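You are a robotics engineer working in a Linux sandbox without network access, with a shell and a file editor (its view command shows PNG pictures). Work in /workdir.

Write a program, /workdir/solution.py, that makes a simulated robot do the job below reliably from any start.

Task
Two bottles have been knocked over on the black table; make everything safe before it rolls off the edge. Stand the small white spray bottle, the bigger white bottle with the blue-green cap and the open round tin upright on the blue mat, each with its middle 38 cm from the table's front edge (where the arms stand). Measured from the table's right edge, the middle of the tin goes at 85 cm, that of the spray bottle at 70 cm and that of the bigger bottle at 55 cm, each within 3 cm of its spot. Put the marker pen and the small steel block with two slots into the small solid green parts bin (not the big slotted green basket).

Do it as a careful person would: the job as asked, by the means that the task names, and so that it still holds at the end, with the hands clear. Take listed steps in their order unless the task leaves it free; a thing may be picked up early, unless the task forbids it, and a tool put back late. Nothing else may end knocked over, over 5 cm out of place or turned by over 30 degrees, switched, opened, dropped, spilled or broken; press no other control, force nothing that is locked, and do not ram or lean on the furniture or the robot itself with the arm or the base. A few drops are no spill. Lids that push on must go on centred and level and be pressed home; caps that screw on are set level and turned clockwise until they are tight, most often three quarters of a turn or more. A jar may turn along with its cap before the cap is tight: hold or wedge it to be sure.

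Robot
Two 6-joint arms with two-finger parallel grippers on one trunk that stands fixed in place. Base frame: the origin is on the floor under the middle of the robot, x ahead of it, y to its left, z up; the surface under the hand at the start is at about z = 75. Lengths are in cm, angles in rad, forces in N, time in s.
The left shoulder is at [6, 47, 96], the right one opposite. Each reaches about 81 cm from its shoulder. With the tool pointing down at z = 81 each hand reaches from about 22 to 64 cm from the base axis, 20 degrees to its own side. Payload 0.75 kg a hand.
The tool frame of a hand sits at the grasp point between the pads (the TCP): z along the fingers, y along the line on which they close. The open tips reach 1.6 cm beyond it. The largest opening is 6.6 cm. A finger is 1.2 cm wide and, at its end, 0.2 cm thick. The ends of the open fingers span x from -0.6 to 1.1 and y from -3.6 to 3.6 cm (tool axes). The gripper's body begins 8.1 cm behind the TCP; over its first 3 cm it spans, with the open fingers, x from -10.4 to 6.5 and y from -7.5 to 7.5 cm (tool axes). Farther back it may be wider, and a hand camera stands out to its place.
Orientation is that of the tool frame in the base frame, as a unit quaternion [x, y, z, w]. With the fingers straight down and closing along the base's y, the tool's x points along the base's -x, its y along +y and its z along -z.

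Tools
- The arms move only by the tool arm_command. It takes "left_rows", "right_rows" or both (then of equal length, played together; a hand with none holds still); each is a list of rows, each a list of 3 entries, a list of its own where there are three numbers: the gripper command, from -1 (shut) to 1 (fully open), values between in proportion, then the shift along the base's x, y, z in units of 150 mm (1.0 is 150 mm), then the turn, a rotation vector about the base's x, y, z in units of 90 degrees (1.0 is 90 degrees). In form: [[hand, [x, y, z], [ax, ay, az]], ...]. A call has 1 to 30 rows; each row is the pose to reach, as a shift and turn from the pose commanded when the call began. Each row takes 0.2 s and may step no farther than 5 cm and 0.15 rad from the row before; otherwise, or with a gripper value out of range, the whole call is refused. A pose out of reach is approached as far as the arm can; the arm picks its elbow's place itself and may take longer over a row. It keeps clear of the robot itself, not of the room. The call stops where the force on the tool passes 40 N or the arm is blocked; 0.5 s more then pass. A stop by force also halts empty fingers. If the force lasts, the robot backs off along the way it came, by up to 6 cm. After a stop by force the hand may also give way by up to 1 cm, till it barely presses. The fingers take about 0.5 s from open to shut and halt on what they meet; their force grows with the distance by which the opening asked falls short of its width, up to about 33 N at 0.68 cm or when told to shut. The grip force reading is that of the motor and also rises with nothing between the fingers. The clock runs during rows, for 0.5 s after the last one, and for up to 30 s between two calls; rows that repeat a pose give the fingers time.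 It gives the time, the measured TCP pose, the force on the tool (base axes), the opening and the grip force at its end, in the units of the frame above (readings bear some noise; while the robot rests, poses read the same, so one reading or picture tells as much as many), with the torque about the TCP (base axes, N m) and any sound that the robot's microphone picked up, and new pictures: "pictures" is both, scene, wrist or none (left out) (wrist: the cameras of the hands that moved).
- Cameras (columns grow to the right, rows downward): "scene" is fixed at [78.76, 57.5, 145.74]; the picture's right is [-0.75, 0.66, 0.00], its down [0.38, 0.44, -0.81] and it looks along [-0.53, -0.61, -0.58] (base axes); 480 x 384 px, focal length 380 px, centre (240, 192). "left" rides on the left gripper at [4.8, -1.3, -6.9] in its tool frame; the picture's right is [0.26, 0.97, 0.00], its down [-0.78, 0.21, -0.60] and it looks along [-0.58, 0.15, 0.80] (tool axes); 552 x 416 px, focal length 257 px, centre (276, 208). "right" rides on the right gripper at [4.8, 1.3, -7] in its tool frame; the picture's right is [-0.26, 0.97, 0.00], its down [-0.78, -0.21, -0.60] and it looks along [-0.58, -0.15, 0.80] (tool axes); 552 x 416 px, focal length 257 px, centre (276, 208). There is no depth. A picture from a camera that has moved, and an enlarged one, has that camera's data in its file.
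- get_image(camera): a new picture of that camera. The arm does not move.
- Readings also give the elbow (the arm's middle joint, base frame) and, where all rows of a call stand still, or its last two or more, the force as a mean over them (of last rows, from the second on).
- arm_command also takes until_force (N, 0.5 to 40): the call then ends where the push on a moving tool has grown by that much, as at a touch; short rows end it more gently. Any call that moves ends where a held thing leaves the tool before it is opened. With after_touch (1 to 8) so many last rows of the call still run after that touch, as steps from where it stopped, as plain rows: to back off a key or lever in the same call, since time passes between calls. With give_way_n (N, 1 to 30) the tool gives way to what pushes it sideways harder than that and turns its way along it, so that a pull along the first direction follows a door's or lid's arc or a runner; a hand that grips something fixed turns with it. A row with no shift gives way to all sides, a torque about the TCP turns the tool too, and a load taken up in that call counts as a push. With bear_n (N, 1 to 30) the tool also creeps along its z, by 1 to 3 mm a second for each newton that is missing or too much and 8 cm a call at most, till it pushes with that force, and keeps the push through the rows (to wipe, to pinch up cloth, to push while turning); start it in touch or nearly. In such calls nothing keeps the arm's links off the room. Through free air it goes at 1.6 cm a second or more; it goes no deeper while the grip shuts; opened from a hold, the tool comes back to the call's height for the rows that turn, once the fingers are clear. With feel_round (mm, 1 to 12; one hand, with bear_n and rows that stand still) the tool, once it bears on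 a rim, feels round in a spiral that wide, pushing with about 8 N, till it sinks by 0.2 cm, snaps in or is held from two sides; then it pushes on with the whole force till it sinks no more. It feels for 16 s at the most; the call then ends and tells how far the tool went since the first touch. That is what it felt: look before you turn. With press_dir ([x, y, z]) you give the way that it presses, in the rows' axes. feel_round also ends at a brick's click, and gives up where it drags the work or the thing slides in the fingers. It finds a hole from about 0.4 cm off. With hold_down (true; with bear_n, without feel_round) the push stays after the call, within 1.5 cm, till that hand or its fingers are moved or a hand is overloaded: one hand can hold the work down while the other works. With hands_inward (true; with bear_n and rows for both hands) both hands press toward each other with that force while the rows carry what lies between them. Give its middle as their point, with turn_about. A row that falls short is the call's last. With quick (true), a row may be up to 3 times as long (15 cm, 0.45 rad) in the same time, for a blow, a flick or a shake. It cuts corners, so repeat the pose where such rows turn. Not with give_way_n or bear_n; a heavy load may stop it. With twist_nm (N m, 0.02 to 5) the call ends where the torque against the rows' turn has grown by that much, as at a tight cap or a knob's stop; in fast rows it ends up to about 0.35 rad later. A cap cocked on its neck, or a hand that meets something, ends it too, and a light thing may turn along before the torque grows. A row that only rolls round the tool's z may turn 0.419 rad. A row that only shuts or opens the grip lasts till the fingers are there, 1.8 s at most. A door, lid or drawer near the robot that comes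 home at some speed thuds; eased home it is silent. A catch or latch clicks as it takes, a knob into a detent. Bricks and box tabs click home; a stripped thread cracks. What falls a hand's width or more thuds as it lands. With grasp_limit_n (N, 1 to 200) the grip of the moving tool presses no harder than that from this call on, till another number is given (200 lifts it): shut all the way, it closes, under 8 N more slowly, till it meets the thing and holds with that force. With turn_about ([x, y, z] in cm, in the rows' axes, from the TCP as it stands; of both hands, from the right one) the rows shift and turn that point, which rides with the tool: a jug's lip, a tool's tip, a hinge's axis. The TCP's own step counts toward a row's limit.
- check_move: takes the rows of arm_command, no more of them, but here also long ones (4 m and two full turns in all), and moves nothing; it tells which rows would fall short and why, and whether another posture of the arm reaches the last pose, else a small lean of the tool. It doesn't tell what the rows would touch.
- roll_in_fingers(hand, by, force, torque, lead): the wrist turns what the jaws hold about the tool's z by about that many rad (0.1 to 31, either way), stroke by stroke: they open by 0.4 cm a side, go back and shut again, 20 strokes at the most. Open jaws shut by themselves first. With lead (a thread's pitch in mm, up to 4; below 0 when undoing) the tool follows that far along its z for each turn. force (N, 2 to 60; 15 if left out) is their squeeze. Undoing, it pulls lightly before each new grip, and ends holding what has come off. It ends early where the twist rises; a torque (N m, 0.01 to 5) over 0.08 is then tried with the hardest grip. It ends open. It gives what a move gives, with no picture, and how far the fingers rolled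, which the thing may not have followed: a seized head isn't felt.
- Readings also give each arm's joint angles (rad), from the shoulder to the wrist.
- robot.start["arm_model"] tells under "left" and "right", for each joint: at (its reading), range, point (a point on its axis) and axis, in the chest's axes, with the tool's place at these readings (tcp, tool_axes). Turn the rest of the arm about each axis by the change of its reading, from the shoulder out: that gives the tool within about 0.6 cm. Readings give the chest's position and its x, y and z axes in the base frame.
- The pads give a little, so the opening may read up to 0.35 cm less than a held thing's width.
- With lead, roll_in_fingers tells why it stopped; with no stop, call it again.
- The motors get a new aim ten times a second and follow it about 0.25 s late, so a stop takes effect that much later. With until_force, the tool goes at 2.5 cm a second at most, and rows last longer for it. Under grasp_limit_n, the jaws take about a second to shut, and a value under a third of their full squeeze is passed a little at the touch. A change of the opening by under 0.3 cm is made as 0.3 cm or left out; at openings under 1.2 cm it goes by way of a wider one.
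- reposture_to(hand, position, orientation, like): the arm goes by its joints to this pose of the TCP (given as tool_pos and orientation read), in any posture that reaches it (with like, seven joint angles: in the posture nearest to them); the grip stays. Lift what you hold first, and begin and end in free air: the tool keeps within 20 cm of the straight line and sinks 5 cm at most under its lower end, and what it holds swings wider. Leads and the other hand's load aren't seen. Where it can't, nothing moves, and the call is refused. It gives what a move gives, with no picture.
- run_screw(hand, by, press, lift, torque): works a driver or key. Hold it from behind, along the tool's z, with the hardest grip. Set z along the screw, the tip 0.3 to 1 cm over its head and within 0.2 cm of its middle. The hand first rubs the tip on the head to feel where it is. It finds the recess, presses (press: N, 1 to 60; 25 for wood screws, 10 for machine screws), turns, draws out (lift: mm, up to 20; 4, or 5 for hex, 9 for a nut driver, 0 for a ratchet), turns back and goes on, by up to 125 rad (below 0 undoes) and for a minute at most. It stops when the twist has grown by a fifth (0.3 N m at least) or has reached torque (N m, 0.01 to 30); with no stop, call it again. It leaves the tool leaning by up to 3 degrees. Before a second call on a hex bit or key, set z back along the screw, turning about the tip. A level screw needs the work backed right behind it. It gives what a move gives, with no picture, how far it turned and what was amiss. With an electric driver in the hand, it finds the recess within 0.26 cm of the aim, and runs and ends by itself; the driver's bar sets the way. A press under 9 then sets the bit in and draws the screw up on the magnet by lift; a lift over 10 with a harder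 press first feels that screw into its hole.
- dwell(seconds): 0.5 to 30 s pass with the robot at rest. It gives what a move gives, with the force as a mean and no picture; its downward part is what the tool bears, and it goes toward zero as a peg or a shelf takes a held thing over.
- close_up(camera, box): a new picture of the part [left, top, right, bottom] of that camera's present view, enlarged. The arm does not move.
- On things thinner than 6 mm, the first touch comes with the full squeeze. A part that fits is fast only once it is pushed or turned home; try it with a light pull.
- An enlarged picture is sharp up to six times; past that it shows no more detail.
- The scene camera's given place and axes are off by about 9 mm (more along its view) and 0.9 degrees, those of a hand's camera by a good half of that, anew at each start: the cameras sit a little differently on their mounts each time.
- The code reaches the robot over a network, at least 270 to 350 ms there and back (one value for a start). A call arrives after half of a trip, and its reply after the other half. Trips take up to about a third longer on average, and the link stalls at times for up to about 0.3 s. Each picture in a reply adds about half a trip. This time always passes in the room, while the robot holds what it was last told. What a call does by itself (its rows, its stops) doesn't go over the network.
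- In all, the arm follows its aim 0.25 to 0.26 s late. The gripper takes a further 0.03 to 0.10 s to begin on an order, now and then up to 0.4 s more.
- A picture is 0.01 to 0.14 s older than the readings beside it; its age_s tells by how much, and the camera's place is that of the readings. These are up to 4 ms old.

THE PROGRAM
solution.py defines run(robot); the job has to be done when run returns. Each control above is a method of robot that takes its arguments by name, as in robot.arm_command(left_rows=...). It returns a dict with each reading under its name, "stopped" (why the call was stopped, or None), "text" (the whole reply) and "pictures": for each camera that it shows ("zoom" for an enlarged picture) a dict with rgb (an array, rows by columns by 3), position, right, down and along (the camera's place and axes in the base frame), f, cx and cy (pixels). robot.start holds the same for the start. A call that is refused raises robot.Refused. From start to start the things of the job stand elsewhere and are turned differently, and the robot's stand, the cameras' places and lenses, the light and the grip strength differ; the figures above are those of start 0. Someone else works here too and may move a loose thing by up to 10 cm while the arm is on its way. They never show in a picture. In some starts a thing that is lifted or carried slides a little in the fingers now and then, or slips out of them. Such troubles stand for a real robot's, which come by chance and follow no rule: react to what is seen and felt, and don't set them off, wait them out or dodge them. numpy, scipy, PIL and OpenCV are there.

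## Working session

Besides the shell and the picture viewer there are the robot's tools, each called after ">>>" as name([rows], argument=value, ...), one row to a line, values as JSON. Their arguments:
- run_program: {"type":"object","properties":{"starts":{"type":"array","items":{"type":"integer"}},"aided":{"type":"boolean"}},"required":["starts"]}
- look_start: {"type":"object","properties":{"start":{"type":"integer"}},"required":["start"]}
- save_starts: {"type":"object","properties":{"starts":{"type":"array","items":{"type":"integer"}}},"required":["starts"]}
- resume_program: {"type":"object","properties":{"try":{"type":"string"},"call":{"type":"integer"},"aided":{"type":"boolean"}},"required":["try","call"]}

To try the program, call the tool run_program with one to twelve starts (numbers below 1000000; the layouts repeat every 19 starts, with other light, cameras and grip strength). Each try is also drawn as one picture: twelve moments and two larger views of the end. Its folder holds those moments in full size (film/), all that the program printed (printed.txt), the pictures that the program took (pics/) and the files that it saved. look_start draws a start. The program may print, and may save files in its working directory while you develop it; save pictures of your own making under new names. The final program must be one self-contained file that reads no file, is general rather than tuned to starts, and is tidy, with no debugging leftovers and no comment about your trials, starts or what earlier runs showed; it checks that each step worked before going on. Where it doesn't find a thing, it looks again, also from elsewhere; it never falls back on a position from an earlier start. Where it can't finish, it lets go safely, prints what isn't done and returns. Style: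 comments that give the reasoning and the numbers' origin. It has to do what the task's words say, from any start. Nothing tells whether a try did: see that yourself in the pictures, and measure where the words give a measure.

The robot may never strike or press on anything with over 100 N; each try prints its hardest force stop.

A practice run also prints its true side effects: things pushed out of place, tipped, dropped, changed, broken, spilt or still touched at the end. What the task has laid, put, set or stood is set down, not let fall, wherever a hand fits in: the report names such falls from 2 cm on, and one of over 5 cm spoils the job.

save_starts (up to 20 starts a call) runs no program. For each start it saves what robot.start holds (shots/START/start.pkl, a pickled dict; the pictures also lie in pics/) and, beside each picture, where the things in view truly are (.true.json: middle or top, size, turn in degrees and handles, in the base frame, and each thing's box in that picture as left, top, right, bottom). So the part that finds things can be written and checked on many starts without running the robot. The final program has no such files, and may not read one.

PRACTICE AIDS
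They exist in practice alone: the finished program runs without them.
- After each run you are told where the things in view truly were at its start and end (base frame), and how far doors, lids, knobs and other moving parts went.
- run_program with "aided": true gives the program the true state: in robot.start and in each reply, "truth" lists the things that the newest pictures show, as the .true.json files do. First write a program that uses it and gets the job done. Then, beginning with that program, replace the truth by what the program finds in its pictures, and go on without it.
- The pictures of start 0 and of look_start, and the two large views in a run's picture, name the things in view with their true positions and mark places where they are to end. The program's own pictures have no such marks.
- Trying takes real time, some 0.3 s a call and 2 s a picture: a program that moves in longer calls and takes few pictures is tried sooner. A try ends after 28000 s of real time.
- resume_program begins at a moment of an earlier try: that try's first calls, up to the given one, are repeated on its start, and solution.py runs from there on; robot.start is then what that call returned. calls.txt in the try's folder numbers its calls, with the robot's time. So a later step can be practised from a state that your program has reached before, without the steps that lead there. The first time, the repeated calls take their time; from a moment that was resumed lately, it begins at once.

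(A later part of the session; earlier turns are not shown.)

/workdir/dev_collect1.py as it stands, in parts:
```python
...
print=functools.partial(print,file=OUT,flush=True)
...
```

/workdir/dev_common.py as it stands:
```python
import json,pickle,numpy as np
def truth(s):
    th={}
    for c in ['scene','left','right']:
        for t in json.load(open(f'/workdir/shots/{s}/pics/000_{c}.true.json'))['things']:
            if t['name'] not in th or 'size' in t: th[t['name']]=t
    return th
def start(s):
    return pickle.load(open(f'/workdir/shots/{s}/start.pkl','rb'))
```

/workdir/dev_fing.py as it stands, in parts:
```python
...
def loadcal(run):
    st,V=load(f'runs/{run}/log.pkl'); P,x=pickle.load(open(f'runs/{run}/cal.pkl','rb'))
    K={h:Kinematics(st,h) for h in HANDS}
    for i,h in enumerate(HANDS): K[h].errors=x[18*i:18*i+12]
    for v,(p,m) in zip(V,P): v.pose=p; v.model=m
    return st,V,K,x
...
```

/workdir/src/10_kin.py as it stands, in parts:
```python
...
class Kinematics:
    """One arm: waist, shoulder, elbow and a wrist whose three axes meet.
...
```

```bash
cd /workdir && cat dev_fing.py dev_fing2.py dev_geo.py dev_collect1.py
```

```text
from dev_cal import *
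import glob
RUNS=['007_start3','007_start5','007_start10','007_start13','007_start14','007_start18','006_start2','006_start6']
def loadcal(run):
    st,V=load(f'runs/{run}/log.pkl'); P,x=pickle.load(open(f'runs/{run}/cal.pkl','rb'))
    K={h:Kinematics(st,h) for h in HANDS}
    for i,h in enumerate(HANDS): K[h].errors=x[18*i:18*i+12]
    for v,(p,m) in zip(V,P): v.pose=p; v.model=m
    return st,V,K,x
if __name__=='__main__':
    tiles=[]
    for run in RUNS[:4]:
        st,V,K,x=loadcal(run); row=[]
        for h in HANDS:
            S=np.stack([np.log(v.rgb.mean(2)+10) for v in V if v.camera==h])
            G=np.stack([np.hypot(cv2.Sobel(s,-1,1,0),cv2.Sobel(s,-1,0,1)) for s in S])
            im=np.clip((np.median(S,0)-2.6)*90,0,255).astype(np.uint8); 
            row.append(im[100:,60:500]); row.append(np.clip(np.median(G,0)*120,0,255).astype(np.uint8)[100:,60:500])
        tiles.append(np.hstack(row))
    cv2.imwrite('view/f.png',np.vstack(tiles))
from dev_fing import *
from scipy.optimize import least_squares
D=[]
for run in RUNS+['008_start4']:
    st,V,K,x=loadcal(run)
    for i,h in enumerate(HANDS):
        vs=[v for v in V if v.camera==h]; im=np.mean([np.log(v.rgb.mean(2)+10) for v in vs],0).astype(np.float32)
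        M=np.array([np.linalg.inv(K[h].tool(v.joints[h]))@v.read for v in vs]); M0=frame(Rotation.from_matrix(M[:,:3,:3]).mean().as_matrix(),M[:,:3,3].mean(0))
        D.append((vs[0],cv2.GaussianBlur(im,(0,0),.8),M0@nudge(x[18*i+12:18*i+18]),M0))
print('nominal',D[0][3][:3,3],D[1][3][:3,3],np.mean([d[2][:3,3]-d[3][:3,3] for d in D],0))
def segs(g):
    xa,xb,yb,xc,yc,xd,yd,ya,z=g
    A,B,C,E=np.array([[xa,ya,z],[xb,yb,z],[xc,yc,-3],[xd,yd,-1.5]])
    S=np.array([[E,A],[A,B],[B,C]]); return np.concatenate([S,(S*[1,-1,1])[:,::-1]])
def pts(g,v,T):
    S=v.project(segs(g),T); d=S[:,1]-S[:,0]; n=np.stack([d[:,1],-d[:,0]],-1)/length(d)[:,None]
    t=np.linspace(.12,.88,14); P=S[:,None,0]+t[None,:,None]*d[:,None]; return P,n
g=np.array([0.9,-.15,3.3,-1.4,3.5,1.5,4.6,3.45,1.56]); m=np.zeros((len(D),3))
for reach in (14,10,6,3,3):
    F=[]
    for (v,im,T,_),mm in zip(D,m):
        P,n=pts(g,v,shifted(T,mm)); o=np.arange(-reach-1,reach+1.1,.25); pr=sample(im,P[:,:,None]+n[:,None,None]*o[:,None])
        if reach==14 and len(F)==0: print('normal check',n)
        gr=-(pr[...,8:]-pr[...,:-8]); k=gr.argmax(-1); ok=(gr.max(-1)>.12)&(P[...,0]>20)&(P[...,0]<530)&(P[...,1]<395)
        F.append((P+n[:,None]*o[4:-4][k][...,None],ok))
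    def res(z):
        g=z[:9]; m=z[9:].reshape(-1,3); o=[]
        for (v,im,T,_),mm,(Q,ok) in zip(D,m,F):
            P,n=pts(g,v,shifted(T,mm)); o.append((((Q-P)*n[:,None]).sum(-1))[ok])
        return np.concatenate(o+[m.ravel()/.2,[(g[8]-1.56)/.03,(g[2]-3.3)/.1]])
    r=least_squares(res,np.r_[g,m.ravel()],loss='soft_l1'); g=r.x[:9]; m=r.x[9:].reshape(-1,3); print(g,np.median(abs(r.fun)),len(r.fun))
print(m.T,m.mean(0),m.std(0))
from dev_fing import *
st,V,K,x=loadcal('008_start4'); G=[v for v in V if v.tag=='geo']
def plane(v,o,ex,ez,xr,zr,S,gam=1):
    xs=np.arange(xr[0],xr[1],1/S); zs=np.arange(zr[1],zr[0],-1/S)
    P=o+xs[None,:,None]*ex+zs[:,None,None]*ez
    im=sample(v.rgb,v.project(P)); im=np.ascontiguousarray((255*(im/255.)**gam).astype(np.uint8)); ov=im.copy()
    for a in range(int(xr[0]),int(xr[1])+1):
        u=int(round((a-xr[0])*S)); cv2.line(ov,(u,0),(u,9999),(255,255,0) if a%5==0 else (255,0,0),1)
    for a in range(int(zr[0]),int(zr[1])+1):
        u=int(round((zr[1]-a)*S)); cv2.line(ov,(0,u),(9999,u),(255,255,0) if a%5==0 else (255,0,0),1)
    im=cv2.addWeighted(im,.7,ov,.3,0)
    for a in range(int(xr[0]),int(xr[1])+1):
        if a%5==0: cv2.putText(im,str(a),(int((a-xr[0])*S)+2,12),0,.45,(0,255,0),1)
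    for a in range(int(zr[0]),int(zr[1])+1):
        if a%5==0: cv2.putText(im,str(a),(2,int((zr[1]-a)*S)-2),0,.45,(0,255,0),1)
    return im
def pad(ims):
    H=max(i.shape[0] for i in ims); return np.hstack([np.pad(i,((0,H-i.shape[0]),(0,4),(0,0))) for i in ims])
if __name__=='__main__':
    ims=[]
    for v,ax in zip(G[5:8],(1,0,1)):
        T=K['right'].true_tool(v.joints['right'])
        ims.append(plane(v,T[:3,3],T[:3,ax],-T[:3,2],(-12,12) if ax==0 else (-10,10),(-3,25),26,0.6))
    cv2.imwrite('view/g.png',pad(ims)[:,:,::-1])
    ims=[]
    for v,c,zr in zip(G[:3],([39,-13.2,75],[37,5.4,75],[31.5,30.3,75]),(19,19,19)):
        c=np.array(c); e=np.cross(c-v.pose[:3,3],UP); e/=length(e); ims.append(plane(v,c,e,UP,(-4,4),(-4,zr),36)); print('elev',np.degrees(np.arcsin((v.pose[2,3]-c[2]-7)/length(v.pose[:3,3]-c))))
    b=turn_z(np.radians(107)); 
    ims.append(np.vstack([plane(G[-1],np.array([31.8,-36.2,z]),b[:,1],-b[:,0],(-11,11),(-7,7),29) for z in (82.5,75.3)]))
    cv2.imwrite('view/g2.png',pad(ims)[:,:,::-1])
    cv2.imwrite('view/g3.png',pad([G[3].rgb,G[4].rgb,G[-2].rgb])[:,:,::-1])
import numpy as np
from scipy.spatial.transform import Rotation as Rot
L1,L2,L3,BEND=30.585,30.0,20.0,0.19596
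def rz(a): c,s=np.cos(a),np.sin(a); return np.array([[c,-s,0],[s,c,0],[0,0,1.]])
def ry(a): c,s=np.cos(a),np.sin(a); return np.array([[c,0,s],[0,1.,0],[-s,0,c]])
def tool_R(heading, tilt, roll=0.0): return rz(heading)@ry(np.pi-tilt)@rz(roll)
def fk(hand,q):
    m=1 if hand=='right' else -1
    S=np.array([6,-47*m,96.]); A=rz(m*q[0]); E=S+A@ry(q[1]+BEND)[:,2]*L1; F=A@ry(q[1]+q[2]); W=E+F[:,2]*L2
    R=F@rz(m*q[3])@ry(q[4])@rz(m*q[5]); return W+R[:,2]*L3,R
def ik(hand,p,R,like):
    m=1 if hand=='right' else -1
    w=p-R[:,2]*L3-np.array([6,-47*m,96.]); d=np.linalg.norm(w); a=np.arctan2(w[1],w[0])
    c=np.clip((d*d-L1*L1-L2*L2)/(2*L1*L2),-1,1); e=np.arccos(c)
    q1=np.arctan2(np.hypot(w[0],w[1]),w[2])-np.arctan2(L2*np.sin(e),L1+L2*c)-BEND; q2=e+BEND
    M=(rz(a)@ry(q1+q2)).T@R; out=[]
    for s in (1,-1):
        out.append(np.array([m*a,q1,q2,m*np.arctan2(s*M[1,2],s*M[0,2]),s*np.arccos(np.clip(M[2,2],-1,1)),m*np.arctan2(s*M[2,1],-s*M[2,0])]))
    return min(out,key=lambda q:np.abs(q-like).sum())
import pickle
IDX=[0,1,3,4,5,6]
class Arm:
    def __init__(s,robot,h,log):
        s.robot,s.h,s.log=robot,h,log; s.r=robot.start; s.q=np.array(s.r[h+'_joint angles'])[IDX]; s.aim=s.q.copy(); s.grip=1.0
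        s.lead={1:np.array([4,-3,4,5,5,7])*1e-3,-1:np.array([-4,-38,-19,-5,-7,-7])*1e-3}
    def drive(s,path,step=3.0,pictures='none'):
        q=s.q; lead=s.aim-q; aims=[s.aim]; way=np.zeros(6)
        for nxt in path:
            dq=nxt-q; mv=np.abs(dq)>0.003; way=np.where(mv,np.sign(dq),way)
            lead=np.where(mv,np.where(dq>0,s.lead[1],s.lead[-1]),lead); a=nxt+lead
            (p0,R0),(p1,R1)=fk(s.h,aims[-1]),fk(s.h,a)
            n=int(max(1,np.ceil(np.linalg.norm(p1-p0)/step),np.ceil(np.abs(a-aims[-1]).sum()/0.3),np.ceil(Rot.from_matrix(R1@R0.T).magnitude()/0.125)))
            a0=aims[-1]; aims+=[a0+(a-a0)*k/n for k in range(1,n+1)]; q=nxt
        for i in range(0,len(aims)-1,30):
            p0,R0=fk(s.h,aims[i]); rows=[]
            for a in aims[i+1:i+31]:
                p,R=fk(s.h,a); rows.append([s.grip,((p-p0)/15).tolist(),(Rot.from_matrix(R@R0.T).as_rotvec()/(np.pi/2)).tolist()])
            r=s.robot.arm_command(**{s.h+'_rows':rows})
        s.aim=aims[-1]; s.r=r; s.q=np.array(r[s.h+'_joint angles'])[IDX]
        print(s.h[0],r['clock'],len(aims)-1,'err',fk(s.h,s.q)[0]-fk(s.h,path[-1])[0],'dq',np.round((s.q-path[-1])*1e3),'lead',np.round((s.aim-s.q)*1e3),way,r['stopped'])
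        if r['stopped']: s.aim=s.q.copy()
    def goto(s,x,y,z,h,t,r,like=None):
        m=1 if s.h=='right' else -1; d=np.radians
        q=ik(s.h,np.array([x,y*m,z],float),tool_R(d(h)*m,d(t),d(r)*m),np.array([.5,0,1,0,1.5 if t<70 else -0.7,d(r)]))
        a=q+np.where(q>s.q,s.lead[1],s.lead[-1]); p,R=fk(s.h,a)
        s.r=s.robot.reposture_to(hand=s.h,position=p.tolist(),orientation=Rot.from_matrix(R).as_quat().tolist(),like=np.insert(a,2,0).tolist())
        way=np.sign(q-s.q); s.aim=a; s.q=np.array(s.r[s.h+'_joint angles'])[IDX]
        print(s.h[0],s.r['clock'],'err',fk(s.h,s.q)[0]-fk(s.h,q)[0],'lead',np.round((s.aim-s.q)*1e3),way,s.r['stopped'])
    def shot(s,tag):
        r=s.robot.get_image(camera=s.h); r.pop('truth',None); r={**s.r,**r}; r.pop('truth',None); s.log.append((tag,r))
OUT=open('dbg.txt','w')
import functools
print=functools.partial(print,file=OUT,flush=True)
def run(robot):
    np.set_printoptions(precision=2,suppress=True,linewidth=200)
    log=[('start',robot.start)]
    A={h:Arm(robot,h,log) for h in('right','left')}
    A['left'].goto(24,-50,110,0,-8,0)
    for h in('right','left'):
        a=A[h]
        for P in [(24,-50,110,0,-8,0),(22,-24,110,10,-6,0),(24,-6,110,20,0,0),(52,-12,103,35,45,0),(42,-8,108,45,20,135),(44,-46,108,0,10,160),(40,-30,112,25,10,-70)]:
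            a.goto(*P); a.shot('survey')
        for P in [(36,-10,97,45,0,-60),(50,-14,98,37,20,10),(60,-10,100,35,85,0)]:
            a.goto(*P); a.shot('check')
            if P[0]==50:
                p,R=fk(h,a.q)
                for dz in (-3,3):
                    a.drive([ik(h,p+R[:,2]*(-dz)*k/2+(R[:,2]*3 if dz>0 else 0),R,a.q) for k in (1,2)])
        a.goto(24,-50,110,0,-8,0)
    p=robot.start['pictures']['scene']; Rm=np.array([p['right'],p['down'],p['along']])
    for y in(-36,0,36):
        q=Rm@(np.array([40,y,78])-p['position']); c=q[:2]/q[2]*p['f']+[p['cx'],p['cy']]
        w=min(max(62*p['f']/q[2],160),300); c=np.clip(c,[w/2,w*.4],[480-w/2,384-w*.4])
        r=robot.close_up(camera='scene',box=[int(c[0]-w/2),int(c[1]-w*.4),int(c[0]+w/2),int(c[1]+w*.4)]); log.append(('zoom',r))
    pickle.dump(log,open('log.pkl','wb'))
```

View /workdir/start0/pics/000_scene.png

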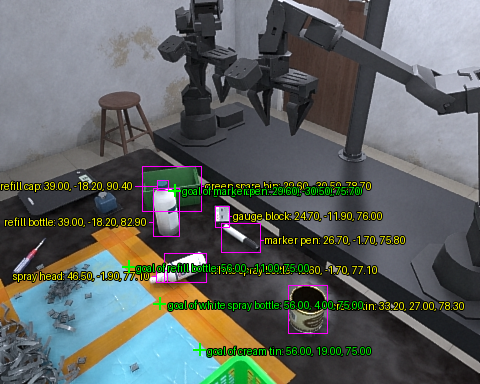

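```bash
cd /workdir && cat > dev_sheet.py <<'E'
from dev_fing import *
st,V,K,x=loadcal(sys.argv[1])
ims=[cv2.resize(v.rgb,(400,300),interpolation=cv2.INTER_AREA) for v in V if v.tag!='check']
while len(ims)%5: ims.append(ims[0]*0)
cv2.imwrite('view/s.png',np.vstack([np.hstack(ims[i:i+5]) for i in range(0,len(ims),5)])[:,:,::-1])
E
python dev_sheet.py 007_start3; python -c "
from dev_common import *
for k,v in truth(3).items(): print(k,{a:b for a,b in v.items() if a not in('name','box')})
"
```

```text
white spray bottle {'centre': [38.5, 10.7, 77.2], 'size': [4.4, 4.4, 10.8], 'yaw': -57.0, 'tilt': 91, 'foot_top_z': [74.0, 80.3]}
blue mat {'top': [54.0, 5.0, 75.0], 'size': [44.0, 14.0], 'yaw': -90.0}
refill bottle {'centre': [34.0, -13.2, 82.9], 'size': [5.8, 5.8, 15.8], 'yaw': -90.0, 'tilt': 0, 'foot_top_z': [75.0, 90.8]}
cream tin {'centre': [28.3, 23.5, 78.3], 'size': [7.2, 7.2, 6.6], 'yaw': 117.0, 'tilt': 0, 'foot_top_z': [75.0, 81.6]}
gauge block {'centre': [39.8, -19.7, 76.0], 'size': [7.0, 4.0, 2.0], 'yaw': -91.0, 'tilt': 0, 'foot_top_z': [75.0, 77.0]}
green spare bin {'centre': [27.0, -40.2, 78.7], 'size': [11.0, 17.0, 7.5], 'yaw': -151.0, 'tilt': 0, 'foot_top_z': [75.0, 82.5], 'handles': [[23.0, -33.0, 78.7]]}
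marker pen {'centre': [33.8, 2.4, 75.9], 'size': [13.5, 2.0, 1.8], 'yaw': 124.0, 'tilt': 0, 'foot_top_z': [75.0, 76.8]}
refill cap {'centre': [34.0, -13.2, 90.4], 'size': [2.7, 2.7, 1.4], 'yaw': -90.0, 'tilt': 0, 'foot_top_z': [89.7, 91.1]}
spray head {'centre': [39.3, 11.2, 77.1], 'size': [2.6, 2.6, 11.2], 'yaw': -57.0, 'tilt': 91, 'foot_top_z': [75.3, 79.0]}
spray button {'centre': [44.7, 14.7, 77.1], 'moves': 'slides', 'axis': [-0.84, -0.54, 0.01], 'now': -0.0, 'shut_open': [0.0, 0.5]}
counter key {'centre': [42.9, -34.0, 80.8], 'handles': [[42.9, -34.0, 81.0]], 'moves': 'slides', 'axis': [0.0, 0.0, -1.0], 'now': -0.0, 'shut_open': [0.0, 0.6]}
tally counter {'centre': [42.5, -34.0, 77.3], 'size': [6.6, 7.0, 4.6], 'yaw': -90.0, 'tilt': 0, 'foot_top_z': [75.0, 79.6]}
reset knob {'centre': [42.7, -36.9, 78.0], 'handles': [[42.7, -37.1, 78.0]], 'moves': 'turns', 'axis': [0.0, 1.0, 0.0], 'pivot': [42.7, -36.3, 78.0], 'now': -0.0, 'shut_open': [0.0, 360.0]}
```

View /workdir/view/s.png

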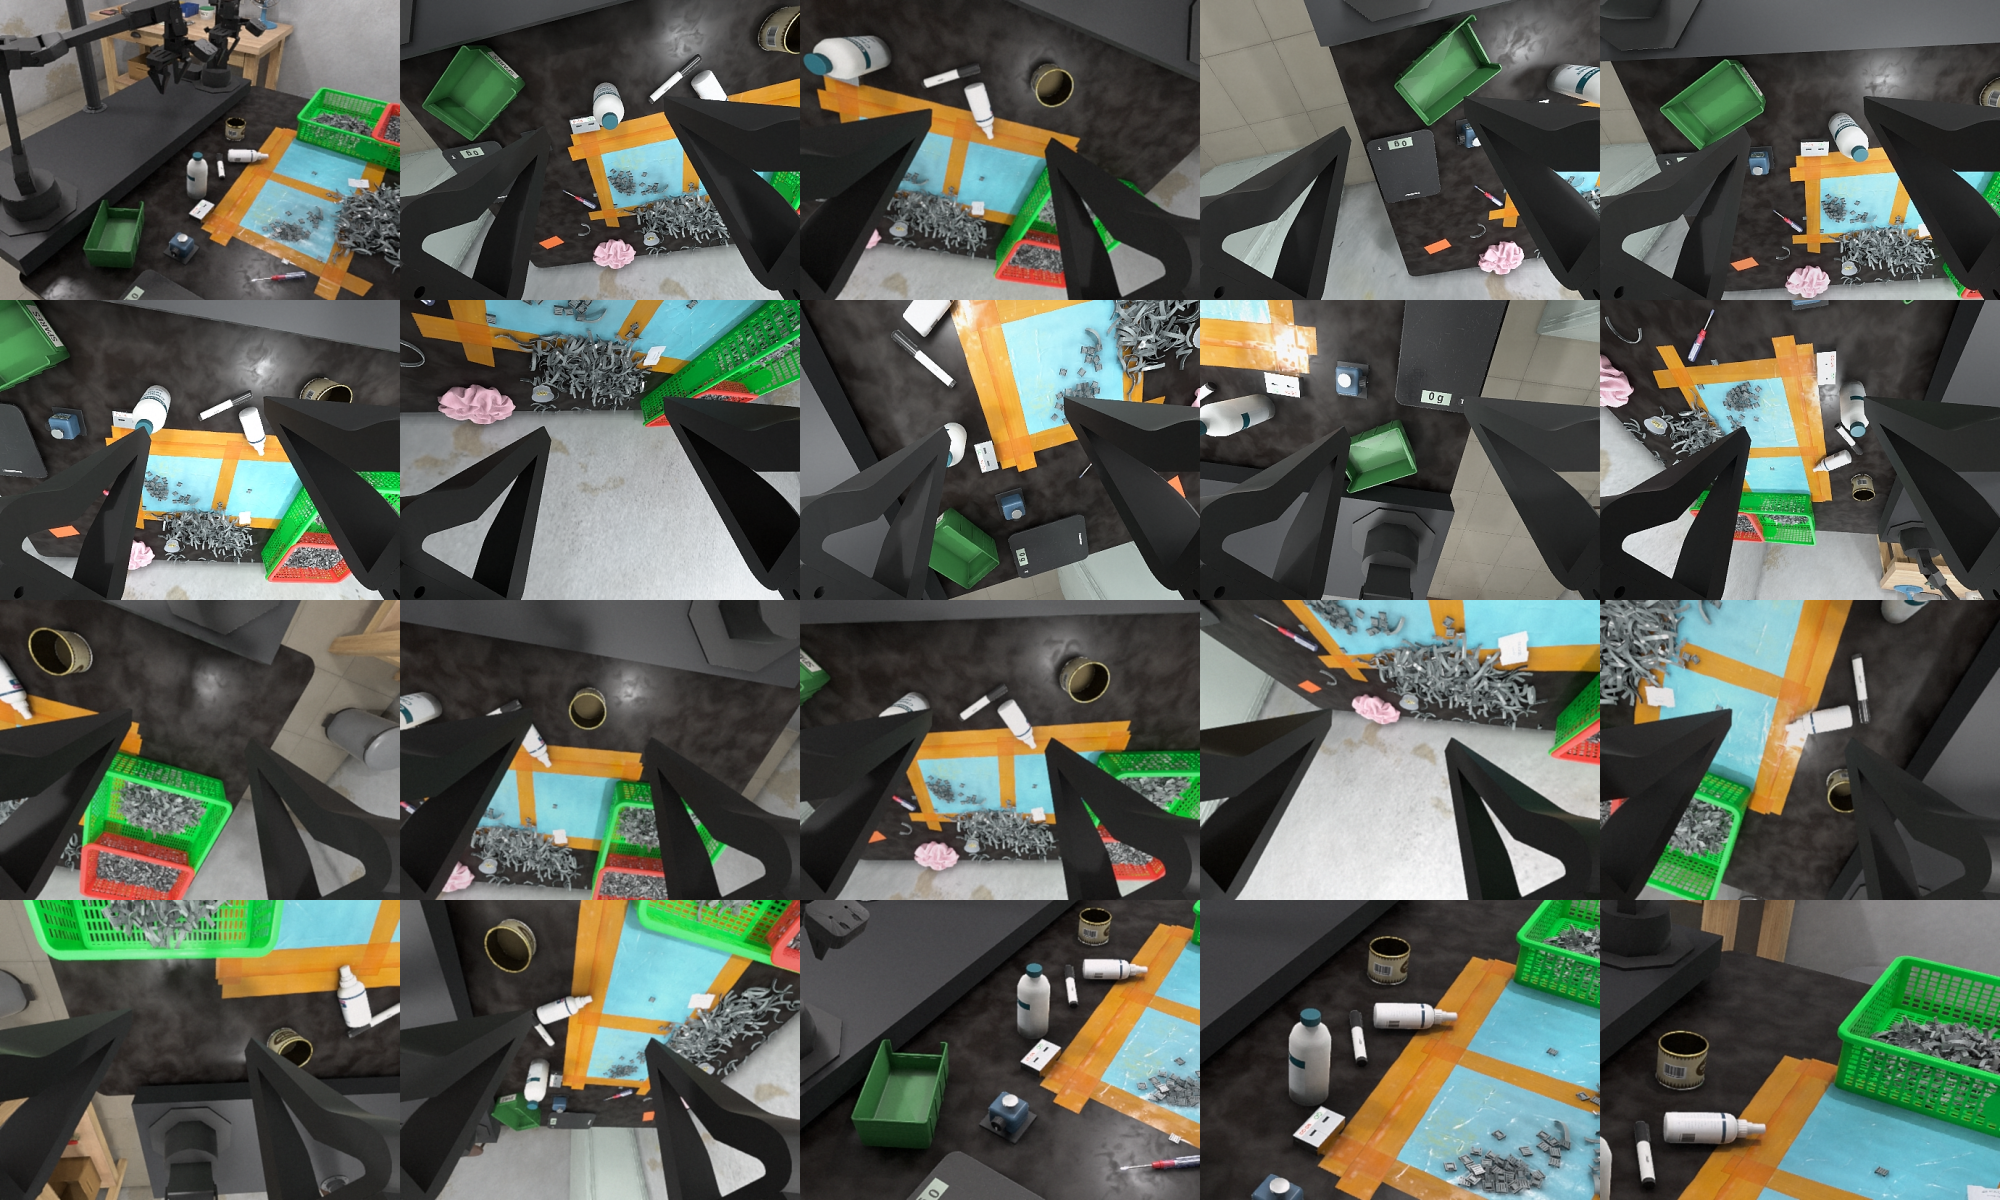

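```bash
cd /workdir && python -c "
from dev_fing import *
from dev_common import *
st=start(0); K=Kinematics(st,'right'); print(K.low,K.high); print([k for k in st if k!='text'])
for s in range(19):
    t=truth(s); t2=truth(s+19); t={**t2,**t}
    print(s,t['blue mat']['top'][:2],t['blue mat']['yaw'],*[(n[:6],t[n]['centre'][:2],t[n]['yaw'],t[n]['tilt']) for n in ('white spray bottle','refill bottle','cream tin','marker pen','gauge block','green spare bin') if n in t])
"; head -30 runs/007_start3/dbg.txt
```

```text
[-3.05 -1.82  0.03 -3.05 -1.83 -3.05] [3.05 1.22 3.11 3.05 2.2  3.05]
['stopped', 'clock', 'left_tool_pos', 'left_orientation', 'left_force', 'left_ft_torque', 'left_finger_gap', 'left_grasp_force', 'left_joint angles', 'left_elbow', 'right_tool_pos', 'right_orientation', 'right_force', 'right_ft_torque', 'right_finger_gap', 'right_grasp_force', 'right_joint angles', 'right_elbow', 'chest position', 'chest axes', 'pictures', 'arm_model']
0 [59.0, 0.0] -90.0 ('white ', [45.6, -1.7], -103.0, 90) ('refill', [39.0, -18.2], -90.0, 0) ('cream ', [33.2, 27.0], 172.0, 0) ('marker', [26.7, -1.7], 93.0, 145) ('gauge ', [24.7, -11.9], 51.0, 0) ('green ', [29.6, -30.5], 61.0, 0)
1 [59.0, 10.0] -90.0 ('white ', [36.9, 10.3], -91.0, 0) ('refill', [39.0, -8.2], -90.0, 0) ('cream ', [34.7, 29.8], -25.0, 0) ('marker', [41.3, 19.3], -153.0, 54) ('gauge ', [35.3, 3.0], 117.0, 0) ('green ', [26.2, -37.1], 90.0, 0)
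2 [54.0, 5.0] -90.0 ('white ', [32.0, 5.4], -90.0, 0) ('refill', [34.0, -13.2], -90.0, 0) ('cream ', [26.9, 24.9], 40.0, 0) ('marker', [32.5, 9.8], -17.0, 0) ('gauge ', [37.3, -2.2], -138.0, 0) ('green ', [28.0, -38.1], 0.0, 0)
3 [54.0, 5.0] -90.0 ('white ', [38.5, 10.7], -57.0, 91) ('refill', [34.0, -13.2], -90.0, 0) ('cream ', [28.3, 23.5], 117.0, 0) ('marker', [33.8, 2.4], 124.0, 0) ('gauge ', [39.8, -19.7], -91.0, 0) ('green ', [27.0, -40.2], -151.0, 0)
4 [59.0, 5.0] -90.0 ('white ', [37.0, 5.4], -90.0, 0) ('refill', [39.0, -13.2], -90.0, 0) ('cream ', [31.5, 30.3], 59.0, 0) ('marker', [39.1, 12.5], -177.0, 0) ('gauge ', [37.3, -3.3], -91.0, 0) ('green ', [31.8, -36.2], 107.0, 0)
5 [59.0, 5.0] -90.0 ('white ', [36.9, 5.4], -91.0, 0) ('refill', [39.0, -13.2], -90.0, 0) ('cream ', [30.6, 34.3], -124.0, 0) ('marker', [43.3, -1.7], 10.0, 54) ('gauge ', [46.5, -14.9], 119.0, 0) ('green ', [30.1, -45.0], -146.0, 0)
6 [59.0, 5.0] -90.0 ('white ', [37.0, 5.4], -90.0, 0) ('refill', [46.6, -23.9], 45.0, 90) ('cream ', [32.7, 14.8], 151.0, 0) ('marker', [36.4, 1.4], -12.0, 0) ('gauge ', [35.6, -9.4], 133.0, 0) ('green ', [27.2, -44.9], 137.0, 0)
7 [64.0, 5.0] -90.0 ('white ', [42.0, 5.4], -90.0, 0) ('refill', [44.0, -13.2], -90.0, 0) ('cream ', [39.3, 14.1], 90.0, 0) ('marker', [40.7, 1.9], -15.0, 0) ('gauge ', [31.7, -8.7], -84.0, 0) ('green ', [32.9, -41.1], 165.0, 0)
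8 [59.0, 10.0] -90.0 ('white ', [37.0, 10.4], -90.0, 0) ('refill', [39.0, -8.2], -90.0, 0) ('cream ', [30.6, 41.8], 169.0, 0) ('marker', [37.9, 17.5], -12.0, 0) ('gauge ', [31.7, -7.0], -74.0, 0) ('green ', [29.8, -40.6], -168.0, 0)
9 [59.0, 5.0] -90.0 ('white ', [46.1, 5.6], -90.0, 90) ('refill', [39.0, -13.2], -90.0, 0) ('cream ', [29.9, 25.3], 167.0, 0) ('marker', [37.7, 7.3], -78.0, 72) ('gauge ', [32.7, -7.4], 32.0, 0) ('green ', [29.9, -26.3], 57.0, 0)
10 [64.0, 5.0] -90.0 ('white ', [46.7, 10.0], 96.0, 90) ('refill', [44.0, -13.2], -90.0, 0) ('cream ', [38.4, 30.6], 151.0, 0) ('marker', [39.6, 7.5], -99.0, 54) ('gauge ', [37.0, -3.4], -174.0, 0) ('green ', [30.7, -45.6], -133.0, 0)
11 [59.0, 5.0] -90.0 ('white ', [37.0, 5.4], -90.0, 0) ('refill', [39.0, -13.2], -90.0, 0) ('cream ', [30.3, 32.1], 45.0, 0) ('marker', [37.3, 15.7], -112.0, 0) ('gauge ', [26.8, -9.2], -14.0, 0) ('green ', [31.4, -31.9], -139.0, 0)
12 [64.0, 0.0] -90.0 ('white ', [42.0, 0.4], -90.0, 0) ('refill', [44.0, -18.2], -90.0, 0) ('cream ', [37.5, 12.8], 118.0, 0) ('marker', [43.6, 5.0], -175.0, 0) ('gauge ', [50.8, -6.2], -83.0, 0) ('green ', [33.6, -29.9], 178.0, 0)
13 [64.0, 30.0] -90.0 ('white ', [42.0, 30.6], -89.0, 0) ('refill', [44.1, 11.7], -90.0, 0) ('cream ', [39.3, 53.9], -62.0, 0) ('marker', [39.6, 14.2], -114.0, 18) ('gauge ', [30.3, 13.5], -148.0, 0) ('green ', [29.8, -21.1], -164.0, 0)
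14 [64.0, 5.0] -90.0 ('white ', [42.0, 5.4], -90.0, 0) ('refill', [44.0, -13.2], -90.0, 0) ('cream ', [38.0, 30.0], -118.0, 0) ('marker', [42.2, 14.4], -165.0, 0) ('gauge ', [44.5, -24.0], 115.0, 0) ('green ', [31.2, -43.9], -64.0, 0)
15 [64.0, 0.0] -90.0 ('white ', [42.0, 0.4], -90.0, 0) ('refill', [44.0, -18.2], -90.0, 0) ('cream ', [36.7, 10.9], 96.0, 0) ('marker', [41.0, -9.0], -120.0, 0) ('gauge ', [31.1, -20.7], -143.0, 0) ('green ', [35.7, -42.1], 80.0, 0)
16 [54.0, 5.0] -90.0 ('white ', [37.4, 8.9], -52.0, 90) ('refill', [34.0, -13.2], -90.0, 0) ('cream ', [28.1, 26.9], -109.0, 0) ('marker', [29.8, -0.4], 134.0, 145) ('gauge ', [41.4, -11.3], -147.0, 0) ('green ', [26.9, -36.0], -9.0, 0)
17 [59.0, 5.0] -90.0 ('white ', [37.0, 5.4], -90.0, 0) ('refill', [39.0, -13.2], -90.0, 0) ('cream ', [29.4, 37.2], -46.0, 0) ('marker', [36.7, 16.7], -71.0, 0) ('gauge ', [34.1, -5.4], -9.0, 0) ('green ', [32.4, -33.3], 37.0, 0)
18 [54.0, 0.0] -90.0 ('white ', [30.6, 9.2], 171.0, 90) ('refill', [34.0, -18.2], -90.0, 0) ('cream ', [24.7, 10.0], 110.0, 0) ('marker', [32.0, -1.0], 0.0, 54) ('gauge ', [31.6, -7.0], 65.0, 0) ('green ', [28.3, -26.3], 72.0, 0)
l 2.2 err [-0.29  0.02  0.3 ] lead [ -4. -15.   0.  -2.  -2.   0.] [-1. -1.  1. -1. -1. -1.] None
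r 4.6 err [-0.35 -0.04  0.26] lead [ -4. -18.   0.   0.   5.  -1.] [-1. -1.  1. -1.  1. -1.] None
r 7.3 err [0.02 0.05 0.23] lead [  4.   3. -16.   5.  -3.   6.] [ 1.  1. -1.  1. -1.  1.] None
r 9.6 err [-0.03 -0.    0.05] lead [  2.  -2. -19.  -2.   6.   3.] [ 1.  1. -1. -1.  1.  1.] None
r 12.6 err [ 0.05 -0.01 -0.46] lead [ -6. -47.   7.   7. -13. -10.] [-1. -1.  1. -1. -1. -1.] None
r 15.8 err [-0.09  0.15  0.05] lead [  2.  -4. -16.   1.   5.   6.] [ 1.  1. -1.  1.  1.  1.] None
r 18.1 err [-0.09  0.06  0.14] lead [ -3. -32.   1.  -0.   7.   7.] [-1. -1.  1.  1.  1.  1.] None
r 22.8 err [ 0.01 -0.08  0.16] lead [  2.  -3. -14.   2.  -0.  -3.] [ 1.  1. -1. -1.  1. -1.] None
r 24.7 err [0.01 0.15 0.17] lead [  3.  -3. -14.   2.  -7.   3.] [ 1.  1. -1.  1. -1.  1.] None
r 27.1 err [ 0.19 -0.07  0.01] lead [ -2.  -6. -14.  -2.  -7.  10.] [-1.  1. -1. -1. -1.  1.] None
r 28.8 2 err [ 0.03 -0.17 -0.27] dq [-2.  4.  2. -3.  2.  9.] lead [ 0. -7.  2.  1. -9.  1.] [ 0.  1.  1.  0. -1.  0.] None
r 30.2 3 err [ 0.08 -0.08 -0.39] dq [ -2.   7.   0.  -0.  -0. -10.] lead [  2. -45. -19.   1.   5.   3.] [ 0. -1. -1.  0.  1. -1.] None
r 33.1 err [ 0.01 -0.03 -0.41] lead [-3. -9.  2.  0. -6.  2.] [-1.  1.  1. -1. -1. -1.] None
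r 37.2 err [-0.21  0.07  0.24] lead [ -2. -22.   2.   1.   7.   2.] [-1. -1.  1.  1.  1. -1.] None
l 38.3 err [-0.01 -0.01  0.21] lead [ -0.   4. -16.   1.   7.   4.] [-1.  1. -1.  1.  1.  1.] None
l 41.0 err [ 0.08 -0.05  0.18] lead [  9.   1. -16.  -0.  -3.   9.] [ 1.  1. -1.  1. -1.  1.] None
l 43.3 err [0.09 0.05 0.05] lead [  4.  -2. -19.  -0.   6.   3.] [ 1.  1. -1. -1.  1.  1.] None
l 46.2 err [ 0.06  0.13 -0.32] lead [ -2. -42.   2.  -4.  -8.   7.] [-1. -1.  1. -1. -1. -1.] None
l 49.4 err [-0.05 -0.19  0.  ] lead [  2.  -8. -11.   1.   2.   6.] [ 1.  1. -1.  1.  1.  1.] None
l 51.8 err [-0.22 -0.09  0.13] lead [ -5. -28.  -4.   2.   8.   3.] [-1. -1.  1.  1.  1.  1.] None
l 56.2 err [0.14 0.12 0.16] lead [  6.  -5. -12.  -1.   2.  -5.] [ 1.  1. -1. -1.  1. -1.] None
l 58.3 err [-0.03 -0.15  0.11] lead [  1.  -3. -16.   5.  -6.   3.] [ 1.  1. -1.  1. -1.  1.] None
l 60.7 err [ 0.13 -0.06  0.07] lead [ -3.  -4. -16.   3.  -3.   8.] [-1.  1. -1.  1. -1.  1.] None
l 62.4 2 err [-0.07  0.07 -0.33] dq [ -0.  -1.  12.  -0. -10.   5.] lead [-3. -2. -8.  3.  3.  3.] [ 0.  1.  1.  0. -1.  0.] None
l 63.9 3 err [ 0.05 -0.08 -0.24] dq [ 0.  6. -2.  2. -2. -3.] lead [ -3. -44. -17.   1.   7.  -4.] [ 0. -1. -1.  0.  1. -1.] None
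l 66.7 err [ 0.01 -0.02 -0.42] lead [ -5.  -9.   4.  -9. -11.  11.] [-1.  1.  1. -1. -1. -1.] None
l 70.9 err [-0.29 -0.08  0.25] lead [ -2. -18.   0.   1.   7.  -3.] [-1. -1.  1.  1.  1. -1.] None
```

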